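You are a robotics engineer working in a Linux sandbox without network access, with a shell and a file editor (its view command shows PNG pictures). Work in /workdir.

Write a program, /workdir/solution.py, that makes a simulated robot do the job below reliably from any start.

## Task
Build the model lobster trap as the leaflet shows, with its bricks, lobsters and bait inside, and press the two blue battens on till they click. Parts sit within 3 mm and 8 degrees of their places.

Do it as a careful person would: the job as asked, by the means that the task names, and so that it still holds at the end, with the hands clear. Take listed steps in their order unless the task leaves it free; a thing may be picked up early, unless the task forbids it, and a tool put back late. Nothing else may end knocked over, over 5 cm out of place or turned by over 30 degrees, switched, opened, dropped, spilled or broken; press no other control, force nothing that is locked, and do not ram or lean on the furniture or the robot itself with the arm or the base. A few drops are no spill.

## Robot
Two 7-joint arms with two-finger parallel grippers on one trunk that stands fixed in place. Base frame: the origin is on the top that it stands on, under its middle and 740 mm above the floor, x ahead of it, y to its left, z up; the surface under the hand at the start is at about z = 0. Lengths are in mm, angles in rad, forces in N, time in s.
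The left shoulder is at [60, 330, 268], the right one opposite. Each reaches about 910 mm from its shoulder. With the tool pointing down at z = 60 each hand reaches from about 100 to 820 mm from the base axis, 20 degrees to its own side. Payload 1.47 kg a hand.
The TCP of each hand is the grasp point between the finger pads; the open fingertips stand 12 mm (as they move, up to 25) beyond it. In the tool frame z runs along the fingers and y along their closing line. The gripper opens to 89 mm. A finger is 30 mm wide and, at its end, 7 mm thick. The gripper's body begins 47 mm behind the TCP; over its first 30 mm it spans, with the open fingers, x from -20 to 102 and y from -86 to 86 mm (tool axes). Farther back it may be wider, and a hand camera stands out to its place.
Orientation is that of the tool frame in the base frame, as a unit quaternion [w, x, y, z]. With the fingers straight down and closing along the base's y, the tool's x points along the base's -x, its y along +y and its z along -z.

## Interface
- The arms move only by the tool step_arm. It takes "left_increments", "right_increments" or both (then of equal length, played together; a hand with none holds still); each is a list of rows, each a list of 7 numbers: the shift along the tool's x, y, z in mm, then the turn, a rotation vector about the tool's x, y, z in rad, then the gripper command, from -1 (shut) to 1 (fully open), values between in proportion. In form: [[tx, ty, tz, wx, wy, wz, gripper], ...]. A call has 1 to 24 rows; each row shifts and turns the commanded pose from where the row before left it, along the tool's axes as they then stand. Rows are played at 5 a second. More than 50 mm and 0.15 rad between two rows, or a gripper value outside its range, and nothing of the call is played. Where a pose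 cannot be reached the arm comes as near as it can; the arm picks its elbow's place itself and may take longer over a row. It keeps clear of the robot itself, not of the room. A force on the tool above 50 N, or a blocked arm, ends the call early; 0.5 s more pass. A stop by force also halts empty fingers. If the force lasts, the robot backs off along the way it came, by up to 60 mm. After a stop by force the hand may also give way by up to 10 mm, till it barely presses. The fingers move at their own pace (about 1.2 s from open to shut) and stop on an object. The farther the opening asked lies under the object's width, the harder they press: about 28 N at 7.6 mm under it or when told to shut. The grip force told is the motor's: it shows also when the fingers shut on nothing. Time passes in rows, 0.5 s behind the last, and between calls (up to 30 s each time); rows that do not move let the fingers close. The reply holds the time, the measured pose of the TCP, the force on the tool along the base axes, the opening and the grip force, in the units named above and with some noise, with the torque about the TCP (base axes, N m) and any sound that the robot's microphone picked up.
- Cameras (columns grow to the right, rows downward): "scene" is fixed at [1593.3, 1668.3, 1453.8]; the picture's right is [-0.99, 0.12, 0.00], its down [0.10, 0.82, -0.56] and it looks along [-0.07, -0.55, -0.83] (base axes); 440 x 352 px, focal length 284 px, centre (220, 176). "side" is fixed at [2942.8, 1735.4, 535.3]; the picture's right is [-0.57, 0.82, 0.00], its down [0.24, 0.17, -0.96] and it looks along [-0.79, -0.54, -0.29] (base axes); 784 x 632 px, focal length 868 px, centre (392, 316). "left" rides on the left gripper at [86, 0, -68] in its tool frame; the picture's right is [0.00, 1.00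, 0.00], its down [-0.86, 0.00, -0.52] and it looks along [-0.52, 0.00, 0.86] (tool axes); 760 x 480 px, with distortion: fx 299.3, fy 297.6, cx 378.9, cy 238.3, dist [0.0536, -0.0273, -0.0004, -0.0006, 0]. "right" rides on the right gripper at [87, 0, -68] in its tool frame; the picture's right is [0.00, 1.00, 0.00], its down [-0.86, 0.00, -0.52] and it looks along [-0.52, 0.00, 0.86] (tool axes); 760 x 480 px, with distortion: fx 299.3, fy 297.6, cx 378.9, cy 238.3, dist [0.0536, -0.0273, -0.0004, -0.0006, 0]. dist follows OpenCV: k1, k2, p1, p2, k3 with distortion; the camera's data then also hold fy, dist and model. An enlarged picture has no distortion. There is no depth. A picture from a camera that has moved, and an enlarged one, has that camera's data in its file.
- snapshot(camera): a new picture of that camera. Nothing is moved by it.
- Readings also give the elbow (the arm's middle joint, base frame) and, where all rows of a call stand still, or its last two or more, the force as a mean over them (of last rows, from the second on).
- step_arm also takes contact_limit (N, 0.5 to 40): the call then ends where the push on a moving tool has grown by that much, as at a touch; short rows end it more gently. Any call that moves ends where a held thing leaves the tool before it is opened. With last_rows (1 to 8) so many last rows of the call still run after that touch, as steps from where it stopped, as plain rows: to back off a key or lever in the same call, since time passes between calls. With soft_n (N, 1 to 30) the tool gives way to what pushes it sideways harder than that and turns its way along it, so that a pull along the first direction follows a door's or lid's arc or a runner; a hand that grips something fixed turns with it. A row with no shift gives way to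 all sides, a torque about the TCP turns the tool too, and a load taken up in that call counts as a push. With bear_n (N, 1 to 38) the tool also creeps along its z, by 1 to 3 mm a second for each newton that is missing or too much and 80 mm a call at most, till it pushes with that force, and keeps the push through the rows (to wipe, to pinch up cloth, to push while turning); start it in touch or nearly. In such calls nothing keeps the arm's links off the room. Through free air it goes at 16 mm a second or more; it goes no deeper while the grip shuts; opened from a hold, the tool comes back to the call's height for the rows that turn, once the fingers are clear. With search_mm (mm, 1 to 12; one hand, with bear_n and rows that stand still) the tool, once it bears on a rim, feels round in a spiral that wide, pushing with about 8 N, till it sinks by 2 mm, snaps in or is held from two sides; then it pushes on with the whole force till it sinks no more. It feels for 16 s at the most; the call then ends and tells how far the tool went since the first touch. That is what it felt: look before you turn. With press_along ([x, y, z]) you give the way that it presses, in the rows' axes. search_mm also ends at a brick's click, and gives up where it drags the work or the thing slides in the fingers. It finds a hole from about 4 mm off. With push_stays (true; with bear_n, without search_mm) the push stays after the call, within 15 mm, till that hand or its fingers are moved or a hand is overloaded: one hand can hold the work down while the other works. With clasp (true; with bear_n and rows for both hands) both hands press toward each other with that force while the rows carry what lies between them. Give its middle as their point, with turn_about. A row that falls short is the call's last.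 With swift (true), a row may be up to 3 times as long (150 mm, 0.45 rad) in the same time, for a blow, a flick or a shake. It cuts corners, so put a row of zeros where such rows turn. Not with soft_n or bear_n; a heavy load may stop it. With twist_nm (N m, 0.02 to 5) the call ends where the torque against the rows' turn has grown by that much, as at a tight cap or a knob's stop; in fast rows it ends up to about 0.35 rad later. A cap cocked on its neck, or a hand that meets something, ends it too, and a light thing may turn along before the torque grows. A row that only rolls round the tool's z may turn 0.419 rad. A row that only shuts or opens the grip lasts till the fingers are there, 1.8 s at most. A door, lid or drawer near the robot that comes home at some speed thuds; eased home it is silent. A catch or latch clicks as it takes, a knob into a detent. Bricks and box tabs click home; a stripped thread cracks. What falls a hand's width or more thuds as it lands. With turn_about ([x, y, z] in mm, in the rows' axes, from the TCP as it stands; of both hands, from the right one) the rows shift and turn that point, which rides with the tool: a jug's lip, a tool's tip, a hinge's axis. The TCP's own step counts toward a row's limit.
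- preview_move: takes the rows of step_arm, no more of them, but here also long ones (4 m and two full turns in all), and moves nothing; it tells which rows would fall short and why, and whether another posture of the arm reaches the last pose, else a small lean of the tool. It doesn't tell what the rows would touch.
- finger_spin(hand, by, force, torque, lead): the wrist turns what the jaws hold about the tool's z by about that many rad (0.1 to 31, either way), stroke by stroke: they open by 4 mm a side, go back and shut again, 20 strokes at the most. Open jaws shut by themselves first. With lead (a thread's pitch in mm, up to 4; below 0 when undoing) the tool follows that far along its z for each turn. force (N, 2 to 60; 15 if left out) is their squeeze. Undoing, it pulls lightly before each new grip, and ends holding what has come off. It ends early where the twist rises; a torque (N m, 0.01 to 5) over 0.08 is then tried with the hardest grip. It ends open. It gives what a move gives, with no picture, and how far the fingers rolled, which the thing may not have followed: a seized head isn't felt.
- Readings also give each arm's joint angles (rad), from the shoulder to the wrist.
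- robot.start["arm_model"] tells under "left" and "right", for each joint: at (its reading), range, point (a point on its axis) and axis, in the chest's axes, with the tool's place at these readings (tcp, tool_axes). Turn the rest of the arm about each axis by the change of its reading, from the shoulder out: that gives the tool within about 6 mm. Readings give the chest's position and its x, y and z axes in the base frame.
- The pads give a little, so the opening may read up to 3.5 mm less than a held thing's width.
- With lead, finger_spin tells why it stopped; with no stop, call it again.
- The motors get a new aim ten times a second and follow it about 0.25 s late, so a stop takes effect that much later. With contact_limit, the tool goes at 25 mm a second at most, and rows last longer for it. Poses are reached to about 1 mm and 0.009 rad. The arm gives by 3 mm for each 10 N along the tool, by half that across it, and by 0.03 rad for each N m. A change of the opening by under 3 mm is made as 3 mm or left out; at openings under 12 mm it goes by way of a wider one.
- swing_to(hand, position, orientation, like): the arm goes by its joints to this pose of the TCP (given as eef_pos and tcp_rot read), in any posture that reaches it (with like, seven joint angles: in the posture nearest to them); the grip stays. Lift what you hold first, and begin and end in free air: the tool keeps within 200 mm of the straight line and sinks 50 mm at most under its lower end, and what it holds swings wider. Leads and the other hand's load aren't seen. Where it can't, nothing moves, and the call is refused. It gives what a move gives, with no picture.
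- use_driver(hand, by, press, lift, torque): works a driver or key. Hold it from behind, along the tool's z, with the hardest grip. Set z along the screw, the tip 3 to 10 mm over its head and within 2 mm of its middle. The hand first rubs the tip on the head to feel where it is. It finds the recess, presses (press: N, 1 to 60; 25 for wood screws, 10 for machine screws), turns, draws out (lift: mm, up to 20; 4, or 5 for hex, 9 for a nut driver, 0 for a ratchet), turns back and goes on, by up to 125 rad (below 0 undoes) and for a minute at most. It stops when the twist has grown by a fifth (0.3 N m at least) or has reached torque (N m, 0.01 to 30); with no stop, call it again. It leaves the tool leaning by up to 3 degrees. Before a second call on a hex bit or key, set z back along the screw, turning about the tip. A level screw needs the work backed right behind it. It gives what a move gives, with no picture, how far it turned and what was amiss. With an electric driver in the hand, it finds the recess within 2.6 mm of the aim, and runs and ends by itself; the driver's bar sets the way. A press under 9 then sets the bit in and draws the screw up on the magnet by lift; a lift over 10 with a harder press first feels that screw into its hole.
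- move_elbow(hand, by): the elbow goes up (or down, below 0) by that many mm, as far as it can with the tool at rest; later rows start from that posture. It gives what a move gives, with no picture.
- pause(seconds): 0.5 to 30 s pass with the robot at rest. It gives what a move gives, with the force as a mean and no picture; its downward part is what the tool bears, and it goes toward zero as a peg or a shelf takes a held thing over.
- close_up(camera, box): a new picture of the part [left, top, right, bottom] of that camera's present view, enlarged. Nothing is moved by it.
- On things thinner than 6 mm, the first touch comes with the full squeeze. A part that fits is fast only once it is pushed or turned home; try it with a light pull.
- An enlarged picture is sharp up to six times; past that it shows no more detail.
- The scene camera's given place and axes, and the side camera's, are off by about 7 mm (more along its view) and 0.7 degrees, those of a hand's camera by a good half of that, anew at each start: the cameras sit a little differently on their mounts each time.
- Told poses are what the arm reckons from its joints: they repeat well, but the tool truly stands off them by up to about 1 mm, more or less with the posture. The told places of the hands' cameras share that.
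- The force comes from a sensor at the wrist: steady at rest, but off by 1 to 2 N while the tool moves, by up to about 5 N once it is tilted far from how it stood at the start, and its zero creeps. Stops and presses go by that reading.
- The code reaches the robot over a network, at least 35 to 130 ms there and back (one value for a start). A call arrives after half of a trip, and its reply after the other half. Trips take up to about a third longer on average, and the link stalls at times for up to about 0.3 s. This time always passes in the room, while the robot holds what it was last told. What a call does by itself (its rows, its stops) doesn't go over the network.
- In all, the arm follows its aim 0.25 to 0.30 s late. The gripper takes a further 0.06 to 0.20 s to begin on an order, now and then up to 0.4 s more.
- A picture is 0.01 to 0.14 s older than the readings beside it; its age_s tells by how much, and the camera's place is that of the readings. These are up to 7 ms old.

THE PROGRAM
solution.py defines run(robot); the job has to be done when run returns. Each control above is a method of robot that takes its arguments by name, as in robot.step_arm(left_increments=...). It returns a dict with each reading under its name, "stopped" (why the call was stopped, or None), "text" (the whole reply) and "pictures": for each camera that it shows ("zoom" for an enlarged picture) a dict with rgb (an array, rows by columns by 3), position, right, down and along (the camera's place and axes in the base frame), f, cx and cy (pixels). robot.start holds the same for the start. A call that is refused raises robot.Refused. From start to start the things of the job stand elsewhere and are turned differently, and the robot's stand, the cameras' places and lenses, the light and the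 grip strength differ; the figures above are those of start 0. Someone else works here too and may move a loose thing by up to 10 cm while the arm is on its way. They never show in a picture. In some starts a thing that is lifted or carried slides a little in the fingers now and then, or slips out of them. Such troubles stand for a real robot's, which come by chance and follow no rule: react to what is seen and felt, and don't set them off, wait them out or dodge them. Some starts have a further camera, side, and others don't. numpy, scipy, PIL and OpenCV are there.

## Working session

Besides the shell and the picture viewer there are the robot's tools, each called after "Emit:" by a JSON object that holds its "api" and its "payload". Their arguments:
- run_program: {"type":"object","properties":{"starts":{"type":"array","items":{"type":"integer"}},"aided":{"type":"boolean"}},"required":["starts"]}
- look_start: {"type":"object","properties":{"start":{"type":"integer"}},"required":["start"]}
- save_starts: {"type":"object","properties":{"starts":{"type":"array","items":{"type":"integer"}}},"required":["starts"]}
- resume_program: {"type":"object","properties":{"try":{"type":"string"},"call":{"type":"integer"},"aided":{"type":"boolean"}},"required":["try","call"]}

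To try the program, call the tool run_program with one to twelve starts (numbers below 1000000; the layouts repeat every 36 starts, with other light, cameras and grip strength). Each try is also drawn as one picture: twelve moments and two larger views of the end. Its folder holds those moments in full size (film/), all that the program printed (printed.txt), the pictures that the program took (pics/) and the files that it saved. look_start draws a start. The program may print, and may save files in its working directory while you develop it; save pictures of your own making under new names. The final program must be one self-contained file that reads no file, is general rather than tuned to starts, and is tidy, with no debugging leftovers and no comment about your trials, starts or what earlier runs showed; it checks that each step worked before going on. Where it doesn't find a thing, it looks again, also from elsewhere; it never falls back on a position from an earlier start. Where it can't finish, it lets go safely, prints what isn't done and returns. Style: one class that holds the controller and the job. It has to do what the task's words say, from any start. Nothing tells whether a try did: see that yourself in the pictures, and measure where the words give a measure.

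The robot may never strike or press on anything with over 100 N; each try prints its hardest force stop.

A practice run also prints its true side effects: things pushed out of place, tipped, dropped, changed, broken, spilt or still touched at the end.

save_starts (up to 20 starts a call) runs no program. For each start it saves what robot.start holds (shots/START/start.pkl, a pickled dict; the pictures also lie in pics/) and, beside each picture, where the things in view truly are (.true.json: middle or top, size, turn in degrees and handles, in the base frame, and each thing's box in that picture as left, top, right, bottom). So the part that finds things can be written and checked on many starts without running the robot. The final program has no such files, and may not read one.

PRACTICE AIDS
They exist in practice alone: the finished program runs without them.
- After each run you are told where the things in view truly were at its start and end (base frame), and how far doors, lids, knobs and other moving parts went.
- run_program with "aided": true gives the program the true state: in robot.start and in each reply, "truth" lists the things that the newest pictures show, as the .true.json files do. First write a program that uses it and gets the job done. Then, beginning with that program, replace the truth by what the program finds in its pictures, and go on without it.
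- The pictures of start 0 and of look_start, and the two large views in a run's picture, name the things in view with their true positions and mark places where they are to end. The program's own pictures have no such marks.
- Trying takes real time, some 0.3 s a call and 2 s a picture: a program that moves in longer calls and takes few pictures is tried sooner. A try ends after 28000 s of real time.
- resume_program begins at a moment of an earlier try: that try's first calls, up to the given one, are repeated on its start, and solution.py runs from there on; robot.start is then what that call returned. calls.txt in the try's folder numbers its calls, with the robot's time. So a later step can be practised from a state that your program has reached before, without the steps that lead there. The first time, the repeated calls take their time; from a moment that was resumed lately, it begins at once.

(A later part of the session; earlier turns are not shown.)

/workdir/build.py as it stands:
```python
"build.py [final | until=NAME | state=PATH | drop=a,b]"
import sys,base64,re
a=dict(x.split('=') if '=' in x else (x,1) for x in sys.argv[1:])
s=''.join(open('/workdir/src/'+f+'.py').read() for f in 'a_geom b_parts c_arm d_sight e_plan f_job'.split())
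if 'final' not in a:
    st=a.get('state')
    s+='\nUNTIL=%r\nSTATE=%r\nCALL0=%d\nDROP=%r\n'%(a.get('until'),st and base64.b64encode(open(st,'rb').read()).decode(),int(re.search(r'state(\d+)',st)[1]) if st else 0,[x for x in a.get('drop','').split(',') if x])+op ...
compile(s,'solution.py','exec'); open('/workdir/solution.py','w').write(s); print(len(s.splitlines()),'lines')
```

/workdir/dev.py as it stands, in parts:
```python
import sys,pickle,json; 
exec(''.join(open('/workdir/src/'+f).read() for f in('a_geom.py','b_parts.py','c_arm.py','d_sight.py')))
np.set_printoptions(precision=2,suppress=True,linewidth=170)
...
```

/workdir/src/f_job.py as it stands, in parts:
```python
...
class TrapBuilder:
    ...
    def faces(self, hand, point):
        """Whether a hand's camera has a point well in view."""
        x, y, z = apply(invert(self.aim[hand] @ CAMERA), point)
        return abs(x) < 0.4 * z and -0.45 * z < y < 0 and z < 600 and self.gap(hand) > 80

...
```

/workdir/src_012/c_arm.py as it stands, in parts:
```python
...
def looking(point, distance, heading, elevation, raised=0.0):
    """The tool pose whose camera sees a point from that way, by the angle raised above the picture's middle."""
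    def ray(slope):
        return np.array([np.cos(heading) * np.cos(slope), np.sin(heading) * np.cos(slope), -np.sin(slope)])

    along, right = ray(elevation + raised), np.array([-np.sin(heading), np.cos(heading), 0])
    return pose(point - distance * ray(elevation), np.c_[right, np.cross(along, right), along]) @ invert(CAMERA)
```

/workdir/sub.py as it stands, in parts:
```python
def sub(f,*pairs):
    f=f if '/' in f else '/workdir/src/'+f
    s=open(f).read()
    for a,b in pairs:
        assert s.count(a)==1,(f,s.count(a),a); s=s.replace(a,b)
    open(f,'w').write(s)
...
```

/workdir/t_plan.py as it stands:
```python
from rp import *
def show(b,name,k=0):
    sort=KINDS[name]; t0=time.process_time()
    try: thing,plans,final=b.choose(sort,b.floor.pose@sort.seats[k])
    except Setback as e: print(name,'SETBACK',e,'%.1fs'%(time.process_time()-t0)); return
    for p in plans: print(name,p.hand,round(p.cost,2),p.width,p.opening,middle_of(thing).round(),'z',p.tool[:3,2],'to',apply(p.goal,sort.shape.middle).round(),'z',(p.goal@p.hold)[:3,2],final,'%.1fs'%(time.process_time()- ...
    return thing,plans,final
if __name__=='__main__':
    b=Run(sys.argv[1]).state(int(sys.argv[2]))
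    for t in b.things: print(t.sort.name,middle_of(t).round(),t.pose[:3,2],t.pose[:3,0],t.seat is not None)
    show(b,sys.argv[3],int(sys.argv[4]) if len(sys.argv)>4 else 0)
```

Emit:
{"api": "run_program", "payload": {"starts": [3,23], "aided": true}}

```text
start 3: the program ran to its end; ended at 302 s after 122 calls; force stops 0; side effects: none; picture: runs/013_start3/film.png
truly, at the start (base frame, mm): trap floor middle [441.0, -24.0, 23.0], turned 143.0 degrees; side panel middle [620.0, -270.0, 52.0], turned 132.0 degrees; side panel middle [583.0, -304.0, 52.0], turned 132.0 degrees; top lath middle [765.0, -139.0, 30.0], turned 132.0 degrees; top lath middle [731.0, -170.0, 30.0], turned 132.0 degrees; top lath middle [697.0, -201.0, 30.0], turned 132.0 degrees; top lath middle [663.0, -232.0, 30.0], turned 132.0 degrees; end frame middle [262.0, 71.0, 61.0], turned 135.0 degrees; end frame middle [198.0, 134.0, 61.0], turned 135.0 degrees; net frame middle [230.0, 102.0, 53.0], turned 135.0 degrees; ballast brick middle [413.0, 315.0, 12.0], turned -46.0 degrees; toy lobster middle [385.0, 230.0, 21.0], turned 135.0 degrees; ballast brick middle [286.0, 223.0, 27.0], turned 135.0 degrees; toy lobster middle [307.0, 308.0, 21.0], turned 135.0 degrees; bait bead middle [240.0, 276.0, 32.0], turned 135.0 degrees; model buoy middle [205.0, 311.0, 53.0], turned 135.0 degrees
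truly, at the end (base frame, mm): trap floor middle [441.0, -24.0, 23.0], turned 143.0 degrees; side panel middle [620.0, -270.0, 52.0], turned 132.0 degrees; side panel middle [583.0, -304.0, 52.0], turned 132.0 degrees; top lath middle [765.0, -139.0, 30.0], turned 132.0 degrees; top lath middle [731.0, -170.0, 30.0], turned 132.0 degrees; top lath middle [697.0, -201.0, 30.0], turned 132.0 degrees; top lath middle [663.0, -232.0, 30.0], turned 132.0 degrees; end frame middle [262.0, 71.0, 61.0], turned 135.0 degrees; end frame middle [198.0, 134.0, 61.0], turned 135.0 degrees; net frame middle [230.0, 102.0, 53.0], turned 135.0 degrees; ballast brick middle [413.0, 315.0, 12.0], turned -46.0 degrees; toy lobster middle [418.0, 38.0, 19.0], turned 143.0 degrees; ballast brick middle [286.0, 223.0, 27.0], turned 135.0 degrees; toy lobster middle [375.0, -19.0, 19.0], turned 143.0 degrees; bait bead middle [488.0, -59.0, 20.0], turned -16.0 degrees; model buoy middle [205.0, 311.0, 53.0], turned 135.0 degrees

start 23: the program ran to its end; ended at 293 s after 126 calls; force stops 0; side effects: none; picture: runs/013_start23/film.png
truly, at the start (base frame, mm): trap floor middle [461.0, 7.0, 23.0], turned -129.0 degrees; side panel middle [614.0, -275.0, 52.0], turned 142.0 degrees; side panel middle [583.0, -315.0, 52.0], turned 142.0 degrees; top lath middle [733.0, -120.0, 30.0], turned 142.0 degrees; top lath middle [705.0, -157.0, 30.0], turned 142.0 degrees; top lath middle [677.0, -193.0, 30.0], turned 142.0 degrees; top lath middle [649.0, -230.0, 30.0], turned 142.0 degrees; end frame middle [262.0, 71.0, 61.0], turned 135.0 degrees; end frame middle [198.0, 134.0, 61.0], turned 135.0 degrees; net frame middle [230.0, 103.0, 53.0], turned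 135.0 degrees; ballast brick middle [359.0, 127.0, 27.0], turned 125.0 degrees; toy lobster middle [385.0, 230.0, 21.0], turned 135.0 degrees; ballast brick middle [286.0, 223.0, 27.0], turned 135.0 degrees; toy lobster middle [307.0, 308.0, 21.0], turned 135.0 degrees; bait bead middle [240.0, 276.0, 32.0], turned 135.0 degrees; model buoy middle [205.0, 311.0, 53.0], turned 135.0 degrees
truly, at the end (base frame, mm): trap floor middle [461.0, 7.0, 23.0], turned -129.0 degrees; side panel middle [614.0, -275.0, 52.0], turned 142.0 degrees; side panel middle [583.0, -315.0, 52.0], turned 142.0 degrees; top lath middle [733.0, -120.0, 30.0], turned 142.0 degrees; top lath middle [705.0, -157.0, 30.0], turned 142.0 degrees; top lath middle [677.0, -193.0, 30.0], turned 142.0 degrees; top lath middle [649.0, -230.0, 30.0], turned 142.0 degrees; end frame middle [262.0, 71.0, 61.0], turned 135.0 degrees; end frame middle [198.0, 134.0, 61.0], turned 135.0 degrees; net frame middle [230.0, 103.0, 53.0], turned 135.0 degrees; ballast brick middle [359.0, 127.0, 27.0], turned 125.0 degrees; toy lobster middle [397.0, -14.0, 19.0], turned -130.0 degrees; ballast brick middle [286.0, 223.0, 27.0], turned 135.0 degrees; toy lobster middle [453.0, -59.0, 19.0], turned -129.0 degrees; bait bead middle [498.0, 52.0, 20.0], turned 103.0 degrees; model buoy middle [205.0, 311.0, 53.0], turned 135.0 degrees
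```

```bash
cd /workdir && for s in 3 23; do grep -v " > \|#" runs/013_start$s/log.txt | cut -c1-170 | tail -42; done; python build.py
```

```text
50 125 43 201  fit_in bead [-57.5   0.    5. ]
50 125 43 201   fetch bead [-57.5   0.    5. ]
50 125 43 201    search bead
50 125 44 201    plan right 1.25 24 34 [240.16 275.26  29.74] z [-0.   -0.01 -1.  ] to [486.58 -59.    19.  ] z [-0.  0. -1.] True
50 125 44 201    pick   True
50 125 44 202     park left False
54 170 44 248     watch left bead [486.58 -59.     5.  ] [-0.    0.   28.92]
62 187 45 279   insert
62 187 45 280    park left False
65 199 45 304    watch left bead [486.58 -59.     5.  ] [-0.    0.   28.92]
71 208 46 328    lower [488.1  -60.25  32.47] False
73 214 46 339    release
75 219 46 345   confirm right  [-57.5   0.    5. ]
77 219 46 347  DONE bead
77 219 46 347  STATE 77 rss 313
77 219 46 347  fit_in lobster [ 56. -36.  15.]
77 219 46 347   fetch lobster [ 56. -36.  15.]
77 219 46 347    search lobster
77 219 46 347    plan left 0.29 21 31 [384.86 229.31  19.23] z [ 0.01 -0.   -1.  ] to [418.12  37.91  17.85] z [-0.  0. -1.] True
77 219 46 347    pick   True
78 225 46 353     watch right lobster [418.21  37.84  15.  ] [-8.    0.   27.48]
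87 243 47 384   insert
88 246 47 389    watch right lobster [418.21  37.84  15.  ] [-8.    0.   27.48]
94 254 48 408    lower [424.77  33.27  42.26] False
96 258 48 413    release
98 262 48 418   confirm left  [ 56. -36.  15.]
100 262 48 420  DONE lobster
100 262 48 420  STATE 100 rss 313
100 262 48 420  fit_in lobster [56. 36. 15.]
100 262 48 420   fetch lobster [56. 36. 15.]
100 262 48 420    search lobster
100 262 48 421    plan left 1.01 21 31 [306.96 307.51  19.07] z [ 0.01 -0.01 -1.  ] to [374.54 -18.97  17.85] z [-0.  0. -1.] True
100 262 48 421    pick   True
101 266 48 423     watch right lobster [374.64 -19.04  15.  ] [-8.    0.   27.48]
109 282 48 451   insert
110 285 48 456    watch right lobster [374.64 -19.04  15.  ] [-8.    0.   27.48]
116 293 49 474    lower [380.65 -23.36  41.95] False
118 297 49 480    release
120 302 49 484   confirm left  [56. 36. 15.]
122 302 50 488  DONE lobster
122 302 50 488  STATE 122 rss 313
122 302 50 488  END rss 313
48 122 40 191  fit_in bead [-57.5   0.    5. ]
48 122 40 191   fetch bead [-57.5   0.    5. ]
48 122 40 191    search bead
48 122 41 192    plan right 1.29 24 34 [240.82 276.25  31.96] z [-0. -0. -1.] to [497.83  51.95  19.  ] z [-0. -0. -1.] True
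48 122 41 192    pick   True
48 122 41 192     park left False
52 164 41 235     watch left bead [497.83  51.95   5.  ] [-0.    0.   26.92]
60 180 42 265   insert
61 183 42 273    watch left bead [497.83  51.95   5.  ] [-0.    0.   26.92]
67 191 42 291    lower [497.38  50.86  33.12] False
69 196 42 303    release
71 201 43 310   confirm right  [-57.5   0.    5. ]
73 201 43 312  DONE bead
73 201 43 312  STATE 73 rss 315
73 201 43 312  fit_in lobster [ 56. -36.  15.]
73 201 43 312   fetch lobster [ 56. -36.  15.]
73 201 43 312    search lobster
73 201 43 312    plan left 0.27 21 31 [385.58 230.33  20.89] z [ 0. -0. -1.] to [397.88 -13.31  17.85] z [-0. -0. -1.] True
73 201 43 312    pick   True
75 209 43 321     watch right lobster [397.96 -13.22  15.  ] [-8.    0.   26.48]
83 224 44 346   insert
84 228 44 353    watch right lobster [397.96 -13.22  15.  ] [-8.    0.   26.48]
90 236 45 370    lower [403.47  -6.35  42.1 ] False
96 241 45 381    lower [403.38  -6.04  41.74] True
98 244 45 387    release
100 248 45 391   confirm left  [ 56. -36.  15.]
102 248 45 394  DONE lobster
102 248 45 394  STATE 102 rss 315
102 248 45 394  fit_in lobster [56. 36. 15.]
102 248 45 394   fetch lobster [56. 36. 15.]
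102 248 45 394    search lobster
102 248 45 394    plan left 1.05 21 31 [307.66 308.3   20.88] z [ 0. -0. -1.] to [453.36 -58.47  17.85] z [-0. -0. -1.] True
102 248 45 394    pick   True
104 254 45 399     watch right lobster [453.44 -58.38  15.  ] [-8.    0.   26.48]
112 268 46 418   insert
114 277 46 431    watch right lobster [453.44 -58.38  15.  ] [-8.    0.   26.48]
120 285 47 447    lower [458.52 -52.52  41.38] False
122 289 47 454    release
124 293 47 459   confirm left  [56. 36. 15.]
126 293 47 462  DONE lobster
126 293 47 462  STATE 126 rss 315
126 293 47 462  END rss 315
2122 lines
```

```bash
cd /workdir && awk '$1>=48 && $1<=102' runs/013_start23/log.txt | cut -c1-200
```

```text
48 122 14 165   locate #3 bead [12, 13, 14] 0.83/0.78[241. 276.  32.]
48 122 14 165   locate  bead [15, 16, 17] 
48 122 16 167   locate #4 lobster [12, 13, 14] 0.78/0.95[308. 308.  21.] 0.76/0.97[386. 230.  21.]
48 122 17 168   locate  lobster [15, 16, 17] 
48 122 18 169   locate #5 brick [12, 13, 14] 0.90/0.93[287. 223.  27.] 0.82/0.85[360. 127.  27.]
48 122 20 171   locate #6 brick [15, 16, 17] 0.15/0.00[ 807. -200.    9.] 0.15/0.00[ 772. -236.   27.] 0.14/0.00[641. -79.  27.]
48 122 22 173   locate #7 side panel [12, 13, 14] 0.17/0.90[465. 316.  52.] 0.15/0.90[462. 320.  52.] 0.15/0.83[479. 271.  52.]
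48 122 23 174   locate #8 side panel [15, 16, 17] 0.80/0.76[ 614. -276.   51.] 0.80/0.70[ 584. -315.   51.] 0.14/0.13[696.  -1.  52.]
48 122 24 175   locate #9 end frame [12, 13, 14] 0.78/0.76[198. 134.  60.] 0.70/0.81[262.  71.  61.] 0.56/0.78[230. 103.  60.]
48 122 25 176   locate #10 end frame [15, 16, 17] 0.17/0.53[ 674. -191.   61.] 0.21/0.42[ 702. -160.   61.] 0.11/0.38[656.  31.  61.]
48 122 26 177   locate #11 net frame [12, 13, 14] 0.74/0.72[230. 103.  52.] 0.68/0.73[198. 134.  53.]
48 122 27 178   locate #12 net frame [15, 16, 17] 0.23/0.82[ 651. -222.   53.] 0.20/0.75[ 675. -192.   53.]
48 122 28 179   locate #13 lath [12, 13, 14] 0.32/0.91[493. 263.  30.] 0.21/0.90[491. 284.  30.]
48 122 30 181   locate #14 lath [15, 16, 17] 0.89/0.91[ 650. -229.   30.] 0.82/0.91[ 705. -157.   30.] 0.82/0.90[ 734. -120.   30.] 0.81/0.90[ 678. -193.   30.] 0.27/0.91[718.  16.  30.]
48 122 31 182   locate #15 buoy [12, 13, 14] 0.67/0.93[205. 311.  53.]
48 122 33 185   locate  buoy [15, 16, 17] 
48 122 35 186   locate #16 batten [12, 13, 14] 0.94/0.76[120. 212.  24.] 0.78/0.48[156. 177.  25.] 0.52/0.38[150. 169.  11.]
48 122 36 188   locate #17 batten [15, 16, 17] 0.14/0.00[ 783. -156.   27.] 0.12/0.00[ 658. -118.   27.] 0.11/0.00[ 727. -228.   23.]
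48 122 38 190   locate #18 tray [12, 13, 14] 0.95/0.86[252. 202.   9.]
48 122 40 191   locate #19 tray [15, 16, 17] 0.74/0.93[ 670. -202.    9.]
48 122 40 191  STATE 48 rss 315
48 122 40 191  fit_in bead [-57.5   0.    5. ]
48 122 40 191   fetch bead [-57.5   0.    5. ]
48 122 40 191    search bead
48 122 41 192    plan right 1.29 24 34 [240.82 276.25  31.96] z [-0. -0. -1.] to [497.83  51.95  19.  ] z [-0. -0. -1.] True
48 122 41 192    pick   True
48 122 41 192     park left False
49 154 41 224      > step l 18  [379.5 520.2 380.7] e [-0.4  0.3 -0.7] F [-0.1  0.3 -0.3] g 88.8 q3 -0.80 q7 -1.18 
50 155 41 226      > move l 0 29.2436949245174 [379.6 519.9 380.4] e [-0.1  0.4 -0.4] F [-0.1  0.1 -0.1] g 88.8 q3 -0.45 q7 -1.42 
51 161 41 233     > step r 24  [304.  201.7 178.7] e [ 91.6 -33.9 -26.3] F [ 0.6  0.3 -0.8] g 33.9 q3 0.35 q7 1.77 
52 164 41 235     > step r 8  [240.9 277.  152.1] e [-0.7 -0.3  0.3] F [ 0.2  0.4 -0.3] g 33.9 q3 0.23 q7 2.59 
52 164 41 235     watch left bead [497.83  51.95   5.  ] [-0.    0.   26.92]
53 168 41 241      > step l 20  [577.8 191.6 254.4] e [ 0.3 -0.6  0.1] F [ 0.   0.2 -0.2] g 88.8 q3 0.06 q7 1.28 
54 168 42 242     #20 bead [18] sh 0.87 ti 0.87 n 76 d [ 0.1  -0.69  0.01] deg [ 0. -0. -0.]
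55 172 42 246     > step r 15 8 [241.4 274.9  80.3] e [ 0.8 -0.2  0.1] F [ 0.2  0.3 -0.3] g 33.9 q3 0.21 q7 2.60 
56 172 42 247     #21 bead [19] sh 0.85 ti 0.89 n 79 d [ 0.03 -0.75 -0.01] deg [-0. -0.  0.]
57 173 42 248     > step r 2 8 [241.3 275.1  73.9] e [-0.2 -0.4  0.5] F [ 0.2  0.3 -0.2] g 33.9 q3 0.21 q7 2.60 
58 176 42 252     > step r 9 8 [241.  275.   45.4] e [-0.2 -0.1 -0.5] F [ 0.5  0.6 -0.4] g 33.9 q3 0.20 q7 2.60 
59 177 42 257     > step r 1  [241.  275.   45.5] e [-0.2 -0.1 -0.6] F [ 0.5  0.4 -0.3] g 21.9 q3 0.20 q7 2.60 
60 180 42 265     > step r 12  [240.7 274.3 167.4] e [ 0.4  0.4 -0.5] F [ 0.5  0.3 -0.4] g 21.9 q3 0.21 q7 2.58 
60 180 42 265   insert
61 183 42 273    > step r 14  [497.7  52.1 168.2] e [-0.1  0.1 -1.3] F [ 0.5  0.3 -0.5] g 21.9 q3 -0.01 q7 2.44 
61 183 42 273    watch left bead [497.83  51.95   5.  ] [-0.    0.   26.92]
62 186 42 277     > step l 9  [625.5 159.7 170.6] e [ 0.1 -0.5 -0.1] F [ 0.   0.2 -0.5] g 88.8 q3 0.13 q7 0.87 
64 186 42 279    #22 floor [21] sh 0.86 ti 0.73 n 1201 d [0.   0.17 0.09] deg [-0.02 -0.01  0.04]
64 186 42 279    #23 floor [20] sh 0.80 ti 0.89 n 1344 d [-0.21 -0.42  0.09] deg [ 0.1  -0.08 -0.04]
64 186 42 280    #24 bead [20, 21] sh 0.88 ti 0.83 n 80 d [ 0.09  0.79 -0.83] deg [ 0.42 -0.02  0.  ]
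64 186 42 280    #25 bead [20, 21] sh 0.88 ti 0.83 n 81 d [ 0.2   1.12 -1.07] deg [ 0.71 -0.09 -0.  ]
65 191 42 289    > step r 18 8 [497.5  50.4  81.1] e [ 0.6 -0.1  1. ] F [ 0.5  0.4 -0.7] g 21.9 q3 -0.01 q7 2.46 
67 191 42 291    #26 floor [22, 23] sh 0.84 ti 0.69 n 1340 d [-0.   -0.08 -0.14] deg [-0.04 -0.    0.01]
67 191 42 291    #27 bead [22, 23] sh 0.82 ti 0.51 n 79 d [ 0.12  0.08 -0.23] deg [ 0.04  0.01 -0.  ]
67 191 42 291    #28 bead [22, 23] sh 0.84 ti 0.51 n 79 d [ 0.13  0.12 -0.28] deg [-0.09  0.03 -0.  ]
67 191 42 291    lower [497.38  50.86  33.12] False
68 192 42 294     > step r 2 8 [498.1  50.8  77.5] e [-0.1 -0.7 -0.9] F [ 0.4  0.2 -0.8] g 21.9 q3 -0.01 q7 2.46 
69 196 42 303     > step r 19 6 [497.5  51.1  33.5] e [-0.2 -0.1 -1.9] F [-0.7 -0.8  3.1] g 21.9 q3 -0.01 q7 2.45 
69 196 42 303    release
70 198 42 306     > step r 1  [497.6  51.   31.4] e [-0.2 -0.2  0.2] F [ 0.4  0.3 -0.7] g 29.7 q3 -0.01 q7 2.45 
71 201 43 310     > step r 12  [497.8  50.  165.1] e [ 0.8 -0.6 -0.3] F [ 0.6  0.3 -0.6] g 29.7 q3 -0.02 q7 2.44 
71 201 43 310   confirm right  [-57.5   0.    5. ]
73 201 43 312    #29 floor [25] sh 0.85 ti 0.73 n 1166 d [0.16 0.38 0.1 ] deg [-0.01  0.01  0.03]
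73 201 43 312    #30 floor [24] sh 0.78 ti 0.81 n 1304 d [-0.13 -0.28 -0.07] deg [ 0.11 -0.13 -0.01]
73 201 43 312    #31 bead [24, 25] sh 0.82 ti 0.81 n 144 d [0.15 0.55 0.58] deg [-0.89  1.58  0.03]
73 201 43 312  DONE bead
73 201 43 312  STATE 73 rss 315
73 201 43 312  fit_in lobster [ 56. -36.  15.]
73 201 43 312   fetch lobster [ 56. -36.  15.]
73 201 43 312    search lobster
73 201 43 312    plan left 0.27 21 31 [385.58 230.33  20.89] z [ 0. -0. -1.] to [397.88 -13.31  17.85] z [-0. -0. -1.] True
73 201 43 312    pick   True
74 207 43 319     > step l 24  [390.7 224.8 225.5] e [ -0.5   0.3 -73.1] F [ 0.1  0.2 -0.2] g 31.5 q3 0.17 q7 -0.54 
75 209 43 321     > step l 4  [390.8 224.8 151.9] e [-0.5  0.2  0.5] F [ 0.2  0.3 -0.2] g 31.5 q3 0.19 q7 -0.53 
75 209 43 321     watch right lobster [397.96 -13.22  15.  ] [-8.    0.   26.48]
76 213 44 326      > step r 13  [ 526.5 -120.3  169.3] e [ 0.3 -0.7 -0. ] F [ 0.5  0.6 -0.4] g 88.8 q3 0.06 q7 0.90 
77 213 44 327     #32 lobster [26] sh 0.80 ti 0.96 n 232 d [ 0.02 -0.35 -0.03] deg [-0.01 -0.   -0.16]
78 217 44 331     > step l 17 8 [391.4 225.   67.4] e [-0.5 -0.6 -0. ] F [ 0.4  0.1 -0.3] g 31.5 q3 0.20 q7 -0.50 
79 217 44 332     #33 lobster [27] sh 0.80 ti 0.89 n 208 d [ 0.11 -0.38  0.  ] deg [ 0.   -0.   -0.07]
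80 218 44 333     > step l 2 8 [391.4 223.8  61.7] e [ 0.   0.1 -0.3] F [ 0.2  0.3 -0.2] g 31.5 q3 0.20 q7 -0.51 
81 220 44 335     > step l 5 8 [390.9 224.   44.6] e [-0.5  0.3 -0.1] F [ 0.2  0.2 -0.3] g 31.5 q3 0.20 q7 -0.48 
82 221 44 340     > step l 1  [391.  224.   44.6] e [-0.4  0.2 -0.1] F [0.2 0.1 0. ] g 18.9 q3 0.20 q7 -0.48 
83 224 44 346     > step l 12  [390.7 223.2 175.3] e [-0.1  1.   0.2] F [ 0.2  0.1 -0.3] g 18.9 q3 0.17 q7 -0.53 
83 224 44 346   insert
84 228 44 353    > step l 17  [403.3  -6.2 175.4] e [ 0.8 -0.3  0.1] F [ 0.1  0.1 -0.3] g 18.9 q3 0.60 q7 1.72 
84 228 44 353    watch right lobster [397.96 -13.22  15.  ] [-8.    0.   26.48]
85 230 44 355     > step r 6  [ 526.5 -120.3  169.3] e [ 0.3 -0.7 -0. ] F [ 0.5  0.5 -0.4] g 88.8 q3 0.06 q7 0.90 
87 230 44 358    #34 floor [29] sh 0.85 ti 0.71 n 1133 d [-0.37  0.41  0.07] deg [0.11 0.07 0.02]
87 230 44 358    #35 floor [28] sh 0.81 ti 0.77 n 1251 d [ 0.58 -0.31  0.34] deg [ 0.01 -0.04 -0.02]
87 230 44 358    #36 lobster [28, 29] sh 0.65 ti 0.83 n 239 d [-0.21 -0.36 -0.38] deg [ 0.25 -0.29 -0.17]
87 230 44 358    #37 lobster [28, 29] sh 0.62 ti 0.82 n 237 d [-0.27 -0.25 -0.52] deg [ 0.58 -0.42 -0.27]
88 236 44 367    > step l 24 8 [402.7  -7.1  59.6] e [-1.  -0.3 -0.4] F [ 0.   0.3 -0.5] g 18.9 q3 0.57 q7 1.88 
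90 236 44 370    #38 floor [30, 31] sh 0.83 ti 0.67 n 1347 d [-0.17  0.01 -0.19] deg [ 0.01 -0.03 -0.01]
90 236 45 370    #39 lobster [30, 31] sh 0.71 ti 0.78 n 245 d [-0.04  0.16 -0.2 ] deg [ 0.73 -0.07  0.2 ]
90 236 45 370    #40 lobster [30, 31] sh 0.69 ti 0.78 n 246 d [-0.01  0.22 -0.19] deg [ 0.86 -0.17  0.08]
90 236 45 370    lower [403.47  -6.35  42.1 ] False
91 238 45 373     > step l 3 8 [404.6  -5.9  53.5] e [1.1 0.6 0.1] F [ 0.2  0.2 -0.4] g 18.9 q3 0.56 q7 1.87 
92 239 45 375     > step l 6 6 [403.7  -6.6  49.1] e [-0.2  0.4 -8.5] F [-0.1  0.1 -0.2] g 18.9 q3 0.56 q7 1.87 stopped in row 5 (left hand): TOUCH
93 240 45 377     > step l 2  [404.6  -5.7  54.5] e [ 1.3  0.1 -0.4] F [ 0.   0.  -0.2] g 18.9 q3 0.56 q7 1.86 
94 241 45 378    > step l 1 8 [403.4  -6.7  59.2] e [-0.3  0.2 -0.1] F [ 0.2  0.  -0.3] g 18.9 q3 0.57 q7 1.85 
96 241 45 381    #41 floor [32, 33] sh 0.83 ti 0.69 n 1347 d [-0.17  0.34 -0.29] deg [ 0.05  0.06 -0.  ]
96 241 45 381    #42 lobster [32, 33] sh 0.70 ti 0.78 n 249 d [0.03 0.26 0.02] deg [ 0.7  -0.08  0.53]
96 241 45 381    #43 lobster [32, 33] sh 0.69 ti 0.78 n 248 d [ 0.04  0.53 -0.02] deg [ 1.24 -0.34  0.15]
96 241 45 381    lower [403.38  -6.04  41.74] True
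97 243 45 383     > step l 3 8 [403.1  -5.6  52.7] e [ 0.2 -0.5  0.5] F [-0.1 -0.2 -0.3] g 18.9 q3 0.56 q7 1.85 
98 244 45 387     > step l 5 6 [403.1  -6.4  42.1] e [-0.5  0.  -1.8] F [-0.5  1.4  3.5] g 18.9 q3 0.55 q7 1.86 
98 244 45 387    release
99 245 45 388     > step l 1  [402.9  -6.3  40.1] e [-0.5 -0.2  0.2] F [ 0.   0.1 -0.3] g 25.5 q3 0.55 q7 1.86 
100 248 45 391     > step l 12  [403.7  -6.  165.4] e [ 0.2  0.2 -0.1] F [ 0.   0.1 -0.2] g 25.5 q3 0.64 q7 1.69 
100 248 45 391   confirm left  [ 56. -36.  15.]
102 248 45 394    #44 floor [35] sh 0.80 ti 0.65 n 1081 d [-0.18 -0.08  0.04] deg [0.1  0.05 0.03]
102 248 45 394    #45 floor [34] sh 0.84 ti 0.82 n 1179 d [ 0.17 -0.03  0.33] deg [-0.02 -0.   -0.06]
102 248 45 394    #46 lobster [34, 35] sh 0.75 ti 0.92 n 458 d [-0.37 -0.29  0.35] deg [ 0.46 -0.42 -0.3 ]
102 248 45 394  DONE lobster
102 248 45 394  STATE 102 rss 315
102 248 45 394  fit_in lobster [56. 36. 15.]
102 248 45 394   fetch lobster [56. 36. 15.]
102 248 45 394    search lobster
102 248 45 394    plan left 1.05 21 31 [307.66 308.3   20.88] z [ 0. -0. -1.] to [453.36 -58.47  17.85] z [-0. -0. -1.] True
102 248 45 394    pick   True
```

```bash
cd /workdir && python - <<'EOF'
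from sub import *
sub('f_job.py',("return abs(x) < 0.4 * z and -0.45 * z < y < 0 and","return abs(x) < 0.4 * z and -0.3 * z < y < 0.22 * z and"),)
sub('c_arm.py',('''"""The tool pose whose camera sees a point from that way, by the angle raised above the picture's middle."""''','''"""The tool pose whose camera sees a point from that way, while it looks more steeply by the angle raised."""'''),)
EOF
python build.py; rm -rf runs/009_* runs/010_* runs/011_*
```

```text
2122 lines
```

Emit:
{"api": "run_program", "payload": {"starts": [0,2,3,5,7,8,9,22,23], "aided": true}}

```text
start 0: the program ran to its end; ended at 848 s after 448 calls; force stops 0; side effects: none; picture: runs/014_start0/film.png
truly, at the start (base frame, mm): trap floor middle [495.0, 69.0, 23.0], turned 166.0 degrees; side panel middle [433.0, -234.0, 52.0], turned 90.0 degrees; side panel middle [383.0, -234.0, 52.0], turned 90.0 degrees; top lath middle [629.0, -233.0, 30.0], turned 90.0 degrees; top lath middle [583.0, -234.0, 30.0], turned 90.0 degrees; top lath middle [537.0, -234.0, 30.0], turned 90.0 degrees; top lath middle [491.0, -234.0, 30.0], turned 90.0 degrees; end frame middle [435.0, 265.0, 61.0], turned 90.0 degrees; end frame middle [435.0, 355.0, 61.0], turned 90.0 degrees; net frame middle [435.0, 310.0, 53.0], turned 90.0 degrees; ballast brick middle [560.0, 270.0, 27.0], turned 90.0 degrees; toy lobster middle [635.0, 290.0, 21.0], turned 90.0 degrees; ballast brick middle [560.0, 355.0, 27.0], turned 90.0 degrees; toy lobster middle [635.0, 400.0, 21.0], turned 90.0 degrees; bait bead middle [565.0, 425.0, 32.0], turned 90.0 degrees; model buoy middle [584.0, 575.0, 15.0], turned 179.0 degrees
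truly, at the end (base frame, mm): trap floor middle [496.0, 69.0, 23.0], turned 166.0 degrees; side panel middle [515.0, 147.0, 55.0], turned 166.0 degrees; side panel middle [477.0, -9.0, 55.0], turned 166.0 degrees; top lath middle [492.0, 52.0, 107.0], turned 166.0 degrees; top lath middle [510.0, 121.0, 107.0], turned 166.0 degrees; top lath middle [483.0, 17.0, 107.0], turned 166.0 degrees; top lath middle [501.0, 87.0, 107.0], turned 166.0 degrees; end frame middle [608.0, 42.0, 64.0], turned -14.0 degrees; end frame middle [385.0, 96.0, 64.0], turned -14.0 degrees; net frame middle [496.0, 69.0, 56.0], turned -14.0 degrees; ballast brick middle [539.0, 3.0, 15.0], turned 166.0 degrees; toy lobster middle [433.0, 47.0, 19.0], turned 166.0 degrees; ballast brick middle [564.0, 107.0, 15.0], turned 166.0 degrees; toy lobster middle [450.0, 117.0, 19.0], turned 166.0 degrees; bait bead middle [552.0, 56.0, 20.0], turned 38.0 degrees; model buoy middle [496.0, 69.0, 138.0], turned 36.0 degrees

start 2: the program ran to its end; ended at 888 s after 467 calls; force stops 0; side effects: none; picture: runs/014_start2/film.png
truly, at the start (base frame, mm): trap floor middle [477.0, -39.0, 23.0], turned 91.0 degrees; side panel middle [434.0, -352.0, 52.0], turned 90.0 degrees; side panel middle [384.0, -352.0, 52.0], turned 90.0 degrees; top lath middle [630.0, -353.0, 30.0], turned 90.0 degrees; top lath middle [584.0, -353.0, 30.0], turned 90.0 degrees; top lath middle [538.0, -352.0, 30.0], turned 90.0 degrees; top lath middle [492.0, -352.0, 30.0], turned 90.0 degrees; end frame middle [431.0, 168.0, 61.0], turned 87.0 degrees; end frame middle [436.0, 258.0, 61.0], turned 87.0 degrees; net frame middle [433.0, 213.0, 53.0], turned 87.0 degrees; ballast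 brick middle [708.0, 317.0, 9.0], turned 94.0 degrees; toy lobster middle [632.0, 182.0, 21.0], turned 87.0 degrees; ballast brick middle [543.0, 170.0, 27.0], turned 157.0 degrees; toy lobster middle [638.0, 292.0, 21.0], turned 87.0 degrees; bait bead middle [557.0, 331.0, 32.0], turned -96.0 degrees; model buoy middle [573.0, 370.0, 53.0], turned 87.0 degrees
truly, at the end (base frame, mm): trap floor middle [478.0, -39.0, 23.0], turned 91.0 degrees; side panel middle [397.0, -40.0, 55.0], turned 91.0 degrees; side panel middle [557.0, -37.0, 55.0], turned 91.0 degrees; top lath middle [496.0, -38.0, 107.0], turned 91.0 degrees; top lath middle [460.0, -39.0, 107.0], turned 91.0 degrees; top lath middle [532.0, -38.0, 107.0], turned 91.0 degrees; top lath middle [424.0, -39.0, 107.0], turned 91.0 degrees; end frame middle [479.0, -154.0, 64.0], turned -89.0 degrees; end frame middle [477.0, 76.0, 64.0], turned 91.0 degrees; net frame middle [478.0, -39.0, 56.0], turned -89.0 degrees; ballast brick middle [425.0, -98.0, 15.0], turned 91.0 degrees; toy lobster middle [441.0, 17.0, 19.0], turned 91.0 degrees; ballast brick middle [531.0, -96.0, 15.0], turned 91.0 degrees; toy lobster middle [513.0, 18.0, 19.0], turned 91.0 degrees; bait bead middle [479.0, -97.0, 20.0], turned 107.0 degrees; model buoy middle [478.0, -39.0, 138.0], turned 55.0 degrees

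start 3: the program ran to its end; ended at 1062 s after 491 calls; force stops 0; side effects: none; picture: runs/014_start3/film.png
truly, at the start (base frame, mm): trap floor middle [441.0, -24.0, 23.0], turned 143.0 degrees; side panel middle [620.0, -270.0, 52.0], turned 132.0 degrees; side panel middle [583.0, -304.0, 52.0], turned 132.0 degrees; top lath middle [765.0, -139.0, 30.0], turned 132.0 degrees; top lath middle [731.0, -170.0, 30.0], turned 132.0 degrees; top lath middle [697.0, -201.0, 30.0], turned 132.0 degrees; top lath middle [663.0, -232.0, 30.0], turned 132.0 degrees; end frame middle [262.0, 71.0, 61.0], turned 135.0 degrees; end frame middle [198.0, 134.0, 61.0], turned 135.0 degrees; net frame middle [230.0, 102.0, 53.0], turned 135.0 degrees; ballast brick middle [413.0, 315.0, 12.0], turned -46.0 degrees; toy lobster middle [385.0, 230.0, 21.0], turned 135.0 degrees; ballast brick middle [286.0, 223.0, 27.0], turned 135.0 degrees; toy lobster middle [307.0, 308.0, 21.0], turned 135.0 degrees; bait bead middle [240.0, 276.0, 32.0], turned 135.0 degrees; model buoy middle [205.0, 311.0, 53.0], turned 135.0 degrees
truly, at the end (base frame, mm): trap floor middle [442.0, -24.0, 23.0], turned 143.0 degrees; side panel middle [394.0, -88.0, 55.0], turned 143.0 degrees; side panel middle [491.0, 40.0, 55.0], turned 143.0 degrees; top lath middle [410.0, -67.0, 107.0], turned 143.0 degrees; top lath middle [432.0, -38.0, 107.0], turned -37.0 degrees; top lath middle [476.0, 20.0, 107.0], turned 143.0 degrees; top lath middle [453.0, -9.0, 107.0], turned 143.0 degrees; end frame middle [534.0, -93.0, 64.0], turned 142.0 degrees; end frame middle [351.0, 46.0, 64.0], turned 143.0 degrees; net frame middle [442.0, -25.0, 56.0], turned 143.0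 degrees; ballast brick middle [457.0, -101.0, 15.0], turned 143.0 degrees; toy lobster middle [420.0, 38.0, 19.0], turned 143.0 degrees; ballast brick middle [520.0, -16.0, 15.0], turned 143.0 degrees; toy lobster middle [376.0, -18.0, 19.0], turned 143.0 degrees; bait bead middle [489.0, -59.0, 20.0], turned -15.0 degrees; model buoy middle [205.0, 311.0, 53.0], turned 135.0 degrees
   for score, where in sightings(form, rest, period, views, area, 3 * count + 6, blur)[:300]:
                        ~~~~~~~~~^^^^^^^^^^^^^^^^^^^^^^^^^^^^^^^^^^^^^^^^^^^^^^^^^^^^^^
  File "solution.py", line 790, in sightings
    plan = cv2.GaussianBlur(plan_view(views, area, np.median(points[:, 2]), form.hue), (0, 0), blur)
                            ~~~~~~~~~^^^^^^^^^^^^^^^^^^^^^^^^^^^^^^^^^^^^^^^^^^^^^^^^
  File "solution.py", line 762, in plan_view
    return (total / weights).astype(np.float32)
           ^^^^^^^^^^^^^^^^^^^^^^^^
AttributeError: 'float' object has no attribute 'astype'

start 5: the program ran to its end; ended at 1009 s after 522 calls; force stops 0; side effects: none; picture: runs/014_start5/film.png
truly, at the start (base frame, mm): trap floor middle [525.0, 27.0, 23.0], turned 87.0 degrees; side panel middle [436.0, -267.0, 52.0], turned 88.0 degrees; side panel middle [386.0, -266.0, 52.0], turned 88.0 degrees; top lath middle [632.0, -273.0, 30.0], turned 88.0 degrees; top lath middle [586.0, -272.0, 30.0], turned 88.0 degrees; top lath middle [540.0, -270.0, 30.0], turned 88.0 degrees; top lath middle [494.0, -269.0, 30.0], turned 88.0 degrees; end frame middle [435.0, 215.0, 61.0], turned 90.0 degrees; end frame middle [435.0, 305.0, 61.0], turned 90.0 degrees; net frame middle [435.0, 260.0, 53.0], turned 90.0 degrees; ballast brick middle [560.0, 220.0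, 27.0], turned 90.0 degrees; toy lobster middle [635.0, 240.0, 21.0], turned 90.0 degrees; ballast brick middle [582.0, 309.0, 27.0], turned -96.0 degrees; toy lobster middle [635.0, 350.0, 21.0], turned 90.0 degrees; bait bead middle [552.0, 407.0, 32.0], turned -155.0 degrees; model buoy middle [599.0, 507.0, 15.0], turned -28.0 degrees
truly, at the end (base frame, mm): trap floor middle [526.0, 27.0, 23.0], turned 86.0 degrees; side panel middle [605.0, 22.0, 55.0], turned 86.0 degrees; side panel middle [446.0, 32.0, 55.0], turned -94.0 degrees; top lath middle [472.0, 31.0, 107.0], turned -94.0 degrees; top lath middle [508.0, 29.0, 107.0], turned -94.0 degrees; top lath middle [545.0, 26.0, 107.0], turned -94.0 degrees; top lath middle [580.0, 23.0, 107.0], turned -94.0 degrees; end frame middle [518.0, -88.0, 64.0], turned -94.0 degrees; end frame middle [534.0, 142.0, 64.0], turned 86.0 degrees; net frame middle [526.0, 27.0, 56.0], turned 86.0 degrees; ballast brick middle [469.0, -27.0, 15.0], turned 86.0 degrees; toy lobster middle [494.0, 85.0, 19.0], turned 87.0 degrees; ballast brick middle [575.0, -34.0, 15.0], turned 86.0 degrees; toy lobster middle [565.0, 81.0, 19.0], turned 87.0 degrees; bait bead middle [523.0, -30.0, 20.0], turned 78.0 degrees; model buoy middle [526.0, 27.0, 138.0], turned 112.0 degrees

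start 7: the program ran to its end; ended at 1152 s after 570 calls; force stops 0; side effects: none; picture: runs/014_start7/film.png
truly, at the start (base frame, mm): trap floor middle [474.0, 54.0, 23.0], turned 100.0 degrees; side panel middle [432.0, -248.0, 52.0], turned 91.0 degrees; side panel middle [382.0, -249.0, 52.0], turned 91.0 degrees; top lath middle [628.0, -243.0, 30.0], turned 91.0 degrees; top lath middle [582.0, -244.0, 30.0], turned 91.0 degrees; top lath middle [536.0, -246.0, 30.0], turned 91.0 degrees; top lath middle [490.0, -247.0, 30.0], turned 91.0 degrees; end frame middle [423.0, 270.0, 61.0], turned 87.0 degrees; end frame middle [427.0, 359.0, 61.0], turned 87.0 degrees; net frame middle [425.0, 314.0, 53.0], turned 87.0 degrees; ballast brick middle [708.0, 259.0, 12.0], turned -93.0 degrees; toy lobster middle [624.0, 284.0, 21.0], turned 87.0 degrees; ballast brick middle [533.0, 313.0, 27.0], turned -68.0 degrees; toy lobster middle [630.0, 394.0, 21.0], turned 87.0 degrees; bait bead middle [561.0, 422.0, 32.0], turned 87.0 degrees; model buoy middle [564.0, 472.0, 53.0], turned 87.0 degrees
truly, at the end (base frame, mm): trap floor middle [475.0, 55.0, 23.0], turned 100.0 degrees; side panel middle [554.0, 68.0, 55.0], turned 100.0 degrees; side panel middle [396.0, 41.0, 55.0], turned 99.0 degrees; top lath middle [529.0, 64.0, 107.0], turned 100.0 degrees; top lath middle [493.0, 58.0, 107.0], turned 100.0 degrees; top lath middle [458.0, 52.0, 107.0], turned 100.0 degrees; top lath middle [421.0, 46.0, 107.0], turned 100.0 degrees; end frame middle [456.0, 168.0, 64.0], turned 100.0 degrees; end frame middle [494.0, -59.0, 64.0], turned -80.0 degrees; net frame middle [475.0, 55.0, 56.0], turned -80.0 degrees; ballast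 brick middle [432.0, -11.0, 15.0], turned -81.0 degrees; toy lobster middle [430.0, 104.0, 19.0], turned 99.0 degrees; ballast brick middle [536.0, 6.0, 15.0], turned -81.0 degrees; toy lobster middle [500.0, 116.0, 19.0], turned 100.0 degrees; bait bead middle [484.0, -3.0, 20.0], turned 166.0 degrees; model buoy middle [475.0, 55.0, 138.0], turned 180.0 degrees

start 8: the program ran to its end; ended at 1172 s after 546 calls; force stops 0; side effects: none; picture: runs/014_start8/film.png
truly, at the start (base frame, mm): trap floor middle [503.0, -123.0, 23.0], turned 157.0 degrees; side panel middle [431.0, -425.0, 52.0], turned 88.0 degrees; side panel middle [382.0, -424.0, 52.0], turned 88.0 degrees; top lath middle [627.0, -430.0, 30.0], turned 88.0 degrees; top lath middle [581.0, -429.0, 30.0], turned 88.0 degrees; top lath middle [535.0, -428.0, 30.0], turned 88.0 degrees; top lath middle [489.0, -427.0, 30.0], turned 88.0 degrees; end frame middle [435.0, 65.0, 61.0], turned 90.0 degrees; end frame middle [435.0, 155.0, 61.0], turned 90.0 degrees; net frame middle [435.0, 110.0, 53.0], turned 90.0 degrees; ballast brick middle [560.0, 70.0, 27.0], turned 90.0 degrees; toy lobster middle [635.0, 90.0, 21.0], turned 90.0 degrees; ballast brick middle [546.0, 141.0, 27.0], turned -75.0 degrees; toy lobster middle [635.0, 200.0, 21.0], turned 90.0 degrees; bait bead middle [565.0, 225.0, 32.0], turned 90.0 degrees; model buoy middle [565.0, 275.0, 53.0], turned 90.0 degrees
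truly, at the end (base frame, mm): trap floor middle [503.0, -123.0, 23.0], turned 158.0 degrees; side panel middle [533.0, -49.0, 55.0], turned 158.0 degrees; side panel middle [473.0, -197.0, 55.0], turned 158.0 degrees; top lath middle [523.0, -72.0, 107.0], turned 158.0 degrees; top lath middle [496.0, -139.0, 107.0], turned 158.0 degrees; top lath middle [482.0, -172.0, 107.0], turned 158.0 degrees; top lath middle [510.0, -105.0, 107.0], turned 158.0 degrees; end frame middle [610.0, -166.0, 64.0], turned -22.0 degrees; end frame middle [396.0, -79.0, 64.0], turned -22.0 degrees; net frame middle [503.0, -122.0, 56.0], turned -22.0 degrees; ballast brick middle [575.0, -95.0, 15.0], turned 159.0 degrees; toy lobster middle [437.0, -135.0, 19.0], turned 158.0 degrees; ballast brick middle [536.0, -194.0, 15.0], turned -22.0 degrees; toy lobster middle [464.0, -69.0, 19.0], turned 158.0 degrees; bait bead middle [555.0, -143.0, 20.0], turned 36.0 degrees; model buoy middle [503.0, -122.0, 138.0], turned -160.0 degrees

start 9: the program ran to its end; ended at 536 s after 254 calls; force stops 0; side effects: none; picture: runs/014_start9/film.png
truly, at the start (base frame, mm): trap floor middle [505.0, 66.0, 23.0], turned 89.0 degrees; side panel middle [428.0, -235.0, 52.0], turned 90.0 degrees; side panel middle [378.0, -235.0, 52.0], turned 90.0 degrees; top lath middle [624.0, -235.0, 30.0], turned 90.0 degrees; top lath middle [578.0, -235.0, 30.0], turned 90.0 degrees; top lath middle [532.0, -235.0, 30.0], turned 90.0 degrees; top lath middle [486.0, -235.0, 30.0], turned 90.0 degrees; end frame middle [430.0, 269.0, 61.0], turned 95.0 degrees; end frame middle [422.0, 359.0, 61.0], turned 95.0 degrees; net frame middle [426.0, 314.0, 53.0], turned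 95.0 degrees; ballast brick middle [512.0, 214.0, 9.0], turned 178.0 degrees; toy lobster middle [627.0, 313.0, 21.0], turned 95.0 degrees; ballast brick middle [546.0, 370.0, 27.0], turned 95.0 degrees; toy lobster middle [617.0, 422.0, 21.0], turned 95.0 degrees; bait bead middle [530.0, 434.0, 32.0], turned 41.0 degrees; model buoy middle [540.0, 490.0, 53.0], turned 95.0 degrees
truly, at the end (base frame, mm): 
Stopped because swing_to was refused: it found no way there; nothing moved. Not fitted: brick, side panel, side panel, end frame, end frame, net frame, lath, lath, lath, lath, buoy, batten, batten.

start 22: the program ran to its end; ended at 808 s after 453 calls; force stops 0; side effects: none; picture: runs/014_start22/film.png
truly, at the start (base frame, mm): trap floor middle [519.0, 51.0, 23.0], turned 90.0 degrees; side panel middle [431.0, -256.0, 52.0], turned 93.0 degrees; side panel middle [381.0, -259.0, 52.0], turned 93.0 degrees; top lath middle [627.0, -246.0, 30.0], turned 93.0 degrees; top lath middle [581.0, -248.0, 30.0], turned 93.0 degrees; top lath middle [535.0, -251.0, 30.0], turned 93.0 degrees; top lath middle [489.0, -253.0, 30.0], turned 93.0 degrees; end frame middle [425.0, 266.0, 61.0], turned 94.0 degrees; end frame middle [418.0, 356.0, 61.0], turned 94.0 degrees; net frame middle [422.0, 311.0, 53.0], turned 94.0 degrees; ballast brick middle [692.0, 298.0, 14.0], turned 102.0 degrees; toy lobster middle [623.0, 306.0, 21.0], turned 94.0 degrees; ballast brick middle [543.0, 365.0, 27.0], turned 94.0 degrees; toy lobster middle [614.0, 416.0, 21.0], turned 94.0 degrees; bait bead middle [543.0, 435.0, 32.0], turned 94.0 degrees; model buoy middle [539.0, 485.0, 53.0], turned 94.0 degrees
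truly, at the end (base frame, mm): trap floor middle [522.0, 50.0, 23.0], turned 90.0 degrees; side panel middle [602.0, 50.0, 55.0], turned 90.0 degrees; side panel middle [442.0, 50.0, 55.0], turned -90.0 degrees; top lath middle [469.0, 50.0, 107.0], turned 90.0 degrees; top lath middle [505.0, 50.0, 107.0], turned 90.0 degrees; top lath middle [541.0, 50.0, 107.0], turned 90.0 degrees; top lath middle [577.0, 50.0, 107.0], turned 90.0 degrees; end frame middle [523.0, -65.0, 64.0], turned -90.0 degrees; end frame middle [522.0, 164.0, 64.0], turned 90.0 degrees; net frame middle [522.0, 50.0, 56.0], turned 90.0 degrees; ballast brick middle [470.0, -8.0, 15.0], turned 90.0 degrees; toy lobster middle [486.0, 106.0, 19.0], turned 90.0 degrees; ballast brick middle [575.0, -7.0, 15.0], turned 90.0 degrees; toy lobster middle [558.0, 106.0, 19.0], turned 89.0 degrees; bait bead middle [523.0, -7.0, 20.0], turned 83.0 degrees; model buoy middle [522.0, 50.0, 138.0], turned -157.0 degrees

start 23: the program ran to its end; ended at 539 s after 262 calls; force stops 0; side effects: none; picture: runs/014_start23/film.png
truly, at the start (base frame, mm): trap floor middle [461.0, 7.0, 23.0], turned -129.0 degrees; side panel middle [614.0, -275.0, 52.0], turned 142.0 degrees; side panel middle [583.0, -315.0, 52.0], turned 142.0 degrees; top lath middle [733.0, -120.0, 30.0], turned 142.0 degrees; top lath middle [705.0, -157.0, 30.0], turned 142.0 degrees; top lath middle [677.0, -193.0, 30.0], turned 142.0 degrees; top lath middle [649.0, -230.0, 30.0], turned 142.0 degrees; end frame middle [262.0, 71.0, 61.0], turned 135.0 degrees; end frame middle [198.0, 134.0, 61.0], turned 135.0 degrees; net frame middle [230.0, 103.0, 53.0], turned 135.0 degrees; ballast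 brick middle [359.0, 127.0, 27.0], turned 125.0 degrees; toy lobster middle [385.0, 230.0, 21.0], turned 135.0 degrees; ballast brick middle [286.0, 223.0, 27.0], turned 135.0 degrees; toy lobster middle [307.0, 308.0, 21.0], turned 135.0 degrees; bait bead middle [240.0, 276.0, 32.0], turned 135.0 degrees; model buoy middle [205.0, 311.0, 53.0], turned 135.0 degrees
truly, at the end (base frame, mm): trap floor middle [464.0, 4.0, 23.0], turned -130.0 degrees; side panel middle [614.0, -275.0, 52.0], turned 142.0 degrees; side panel middle [583.0, -315.0, 52.0], turned 142.0 degrees; top lath middle [733.0, -120.0, 30.0], turned 142.0 degrees; top lath middle [705.0, -157.0, 30.0], turned 142.0 degrees; top lath middle [677.0, -193.0, 30.0], turned 142.0 degrees; top lath middle [649.0, -230.0, 30.0], turned 142.0 degrees; end frame middle [262.0, 71.0, 61.0], turned 135.0 degrees; end frame middle [198.0, 134.0, 61.0], turned 135.0 degrees; net frame middle [230.0, 103.0, 53.0], turned 135.0 degrees; ballast brick middle [361.0, 129.0, 27.0], turned 124.0 degrees; toy lobster middle [400.0, -15.0, 19.0], turned -130.0 degrees; ballast brick middle [286.0, 223.0, 27.0], turned 135.0 degrees; toy lobster middle [455.0, -62.0, 19.0], turned -131.0 degrees; bait bead middle [502.0, 48.0, 20.0], turned 102.0 degrees; model buoy middle [205.0, 311.0, 53.0], turned 135.0 degrees
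Stopped because swing_to was refused: it found no way there; nothing moved. Not fitted: brick, brick, side panel, side panel, end frame, end frame, net frame, lath, lath, lath, lath, buoy, batten, batten.
```

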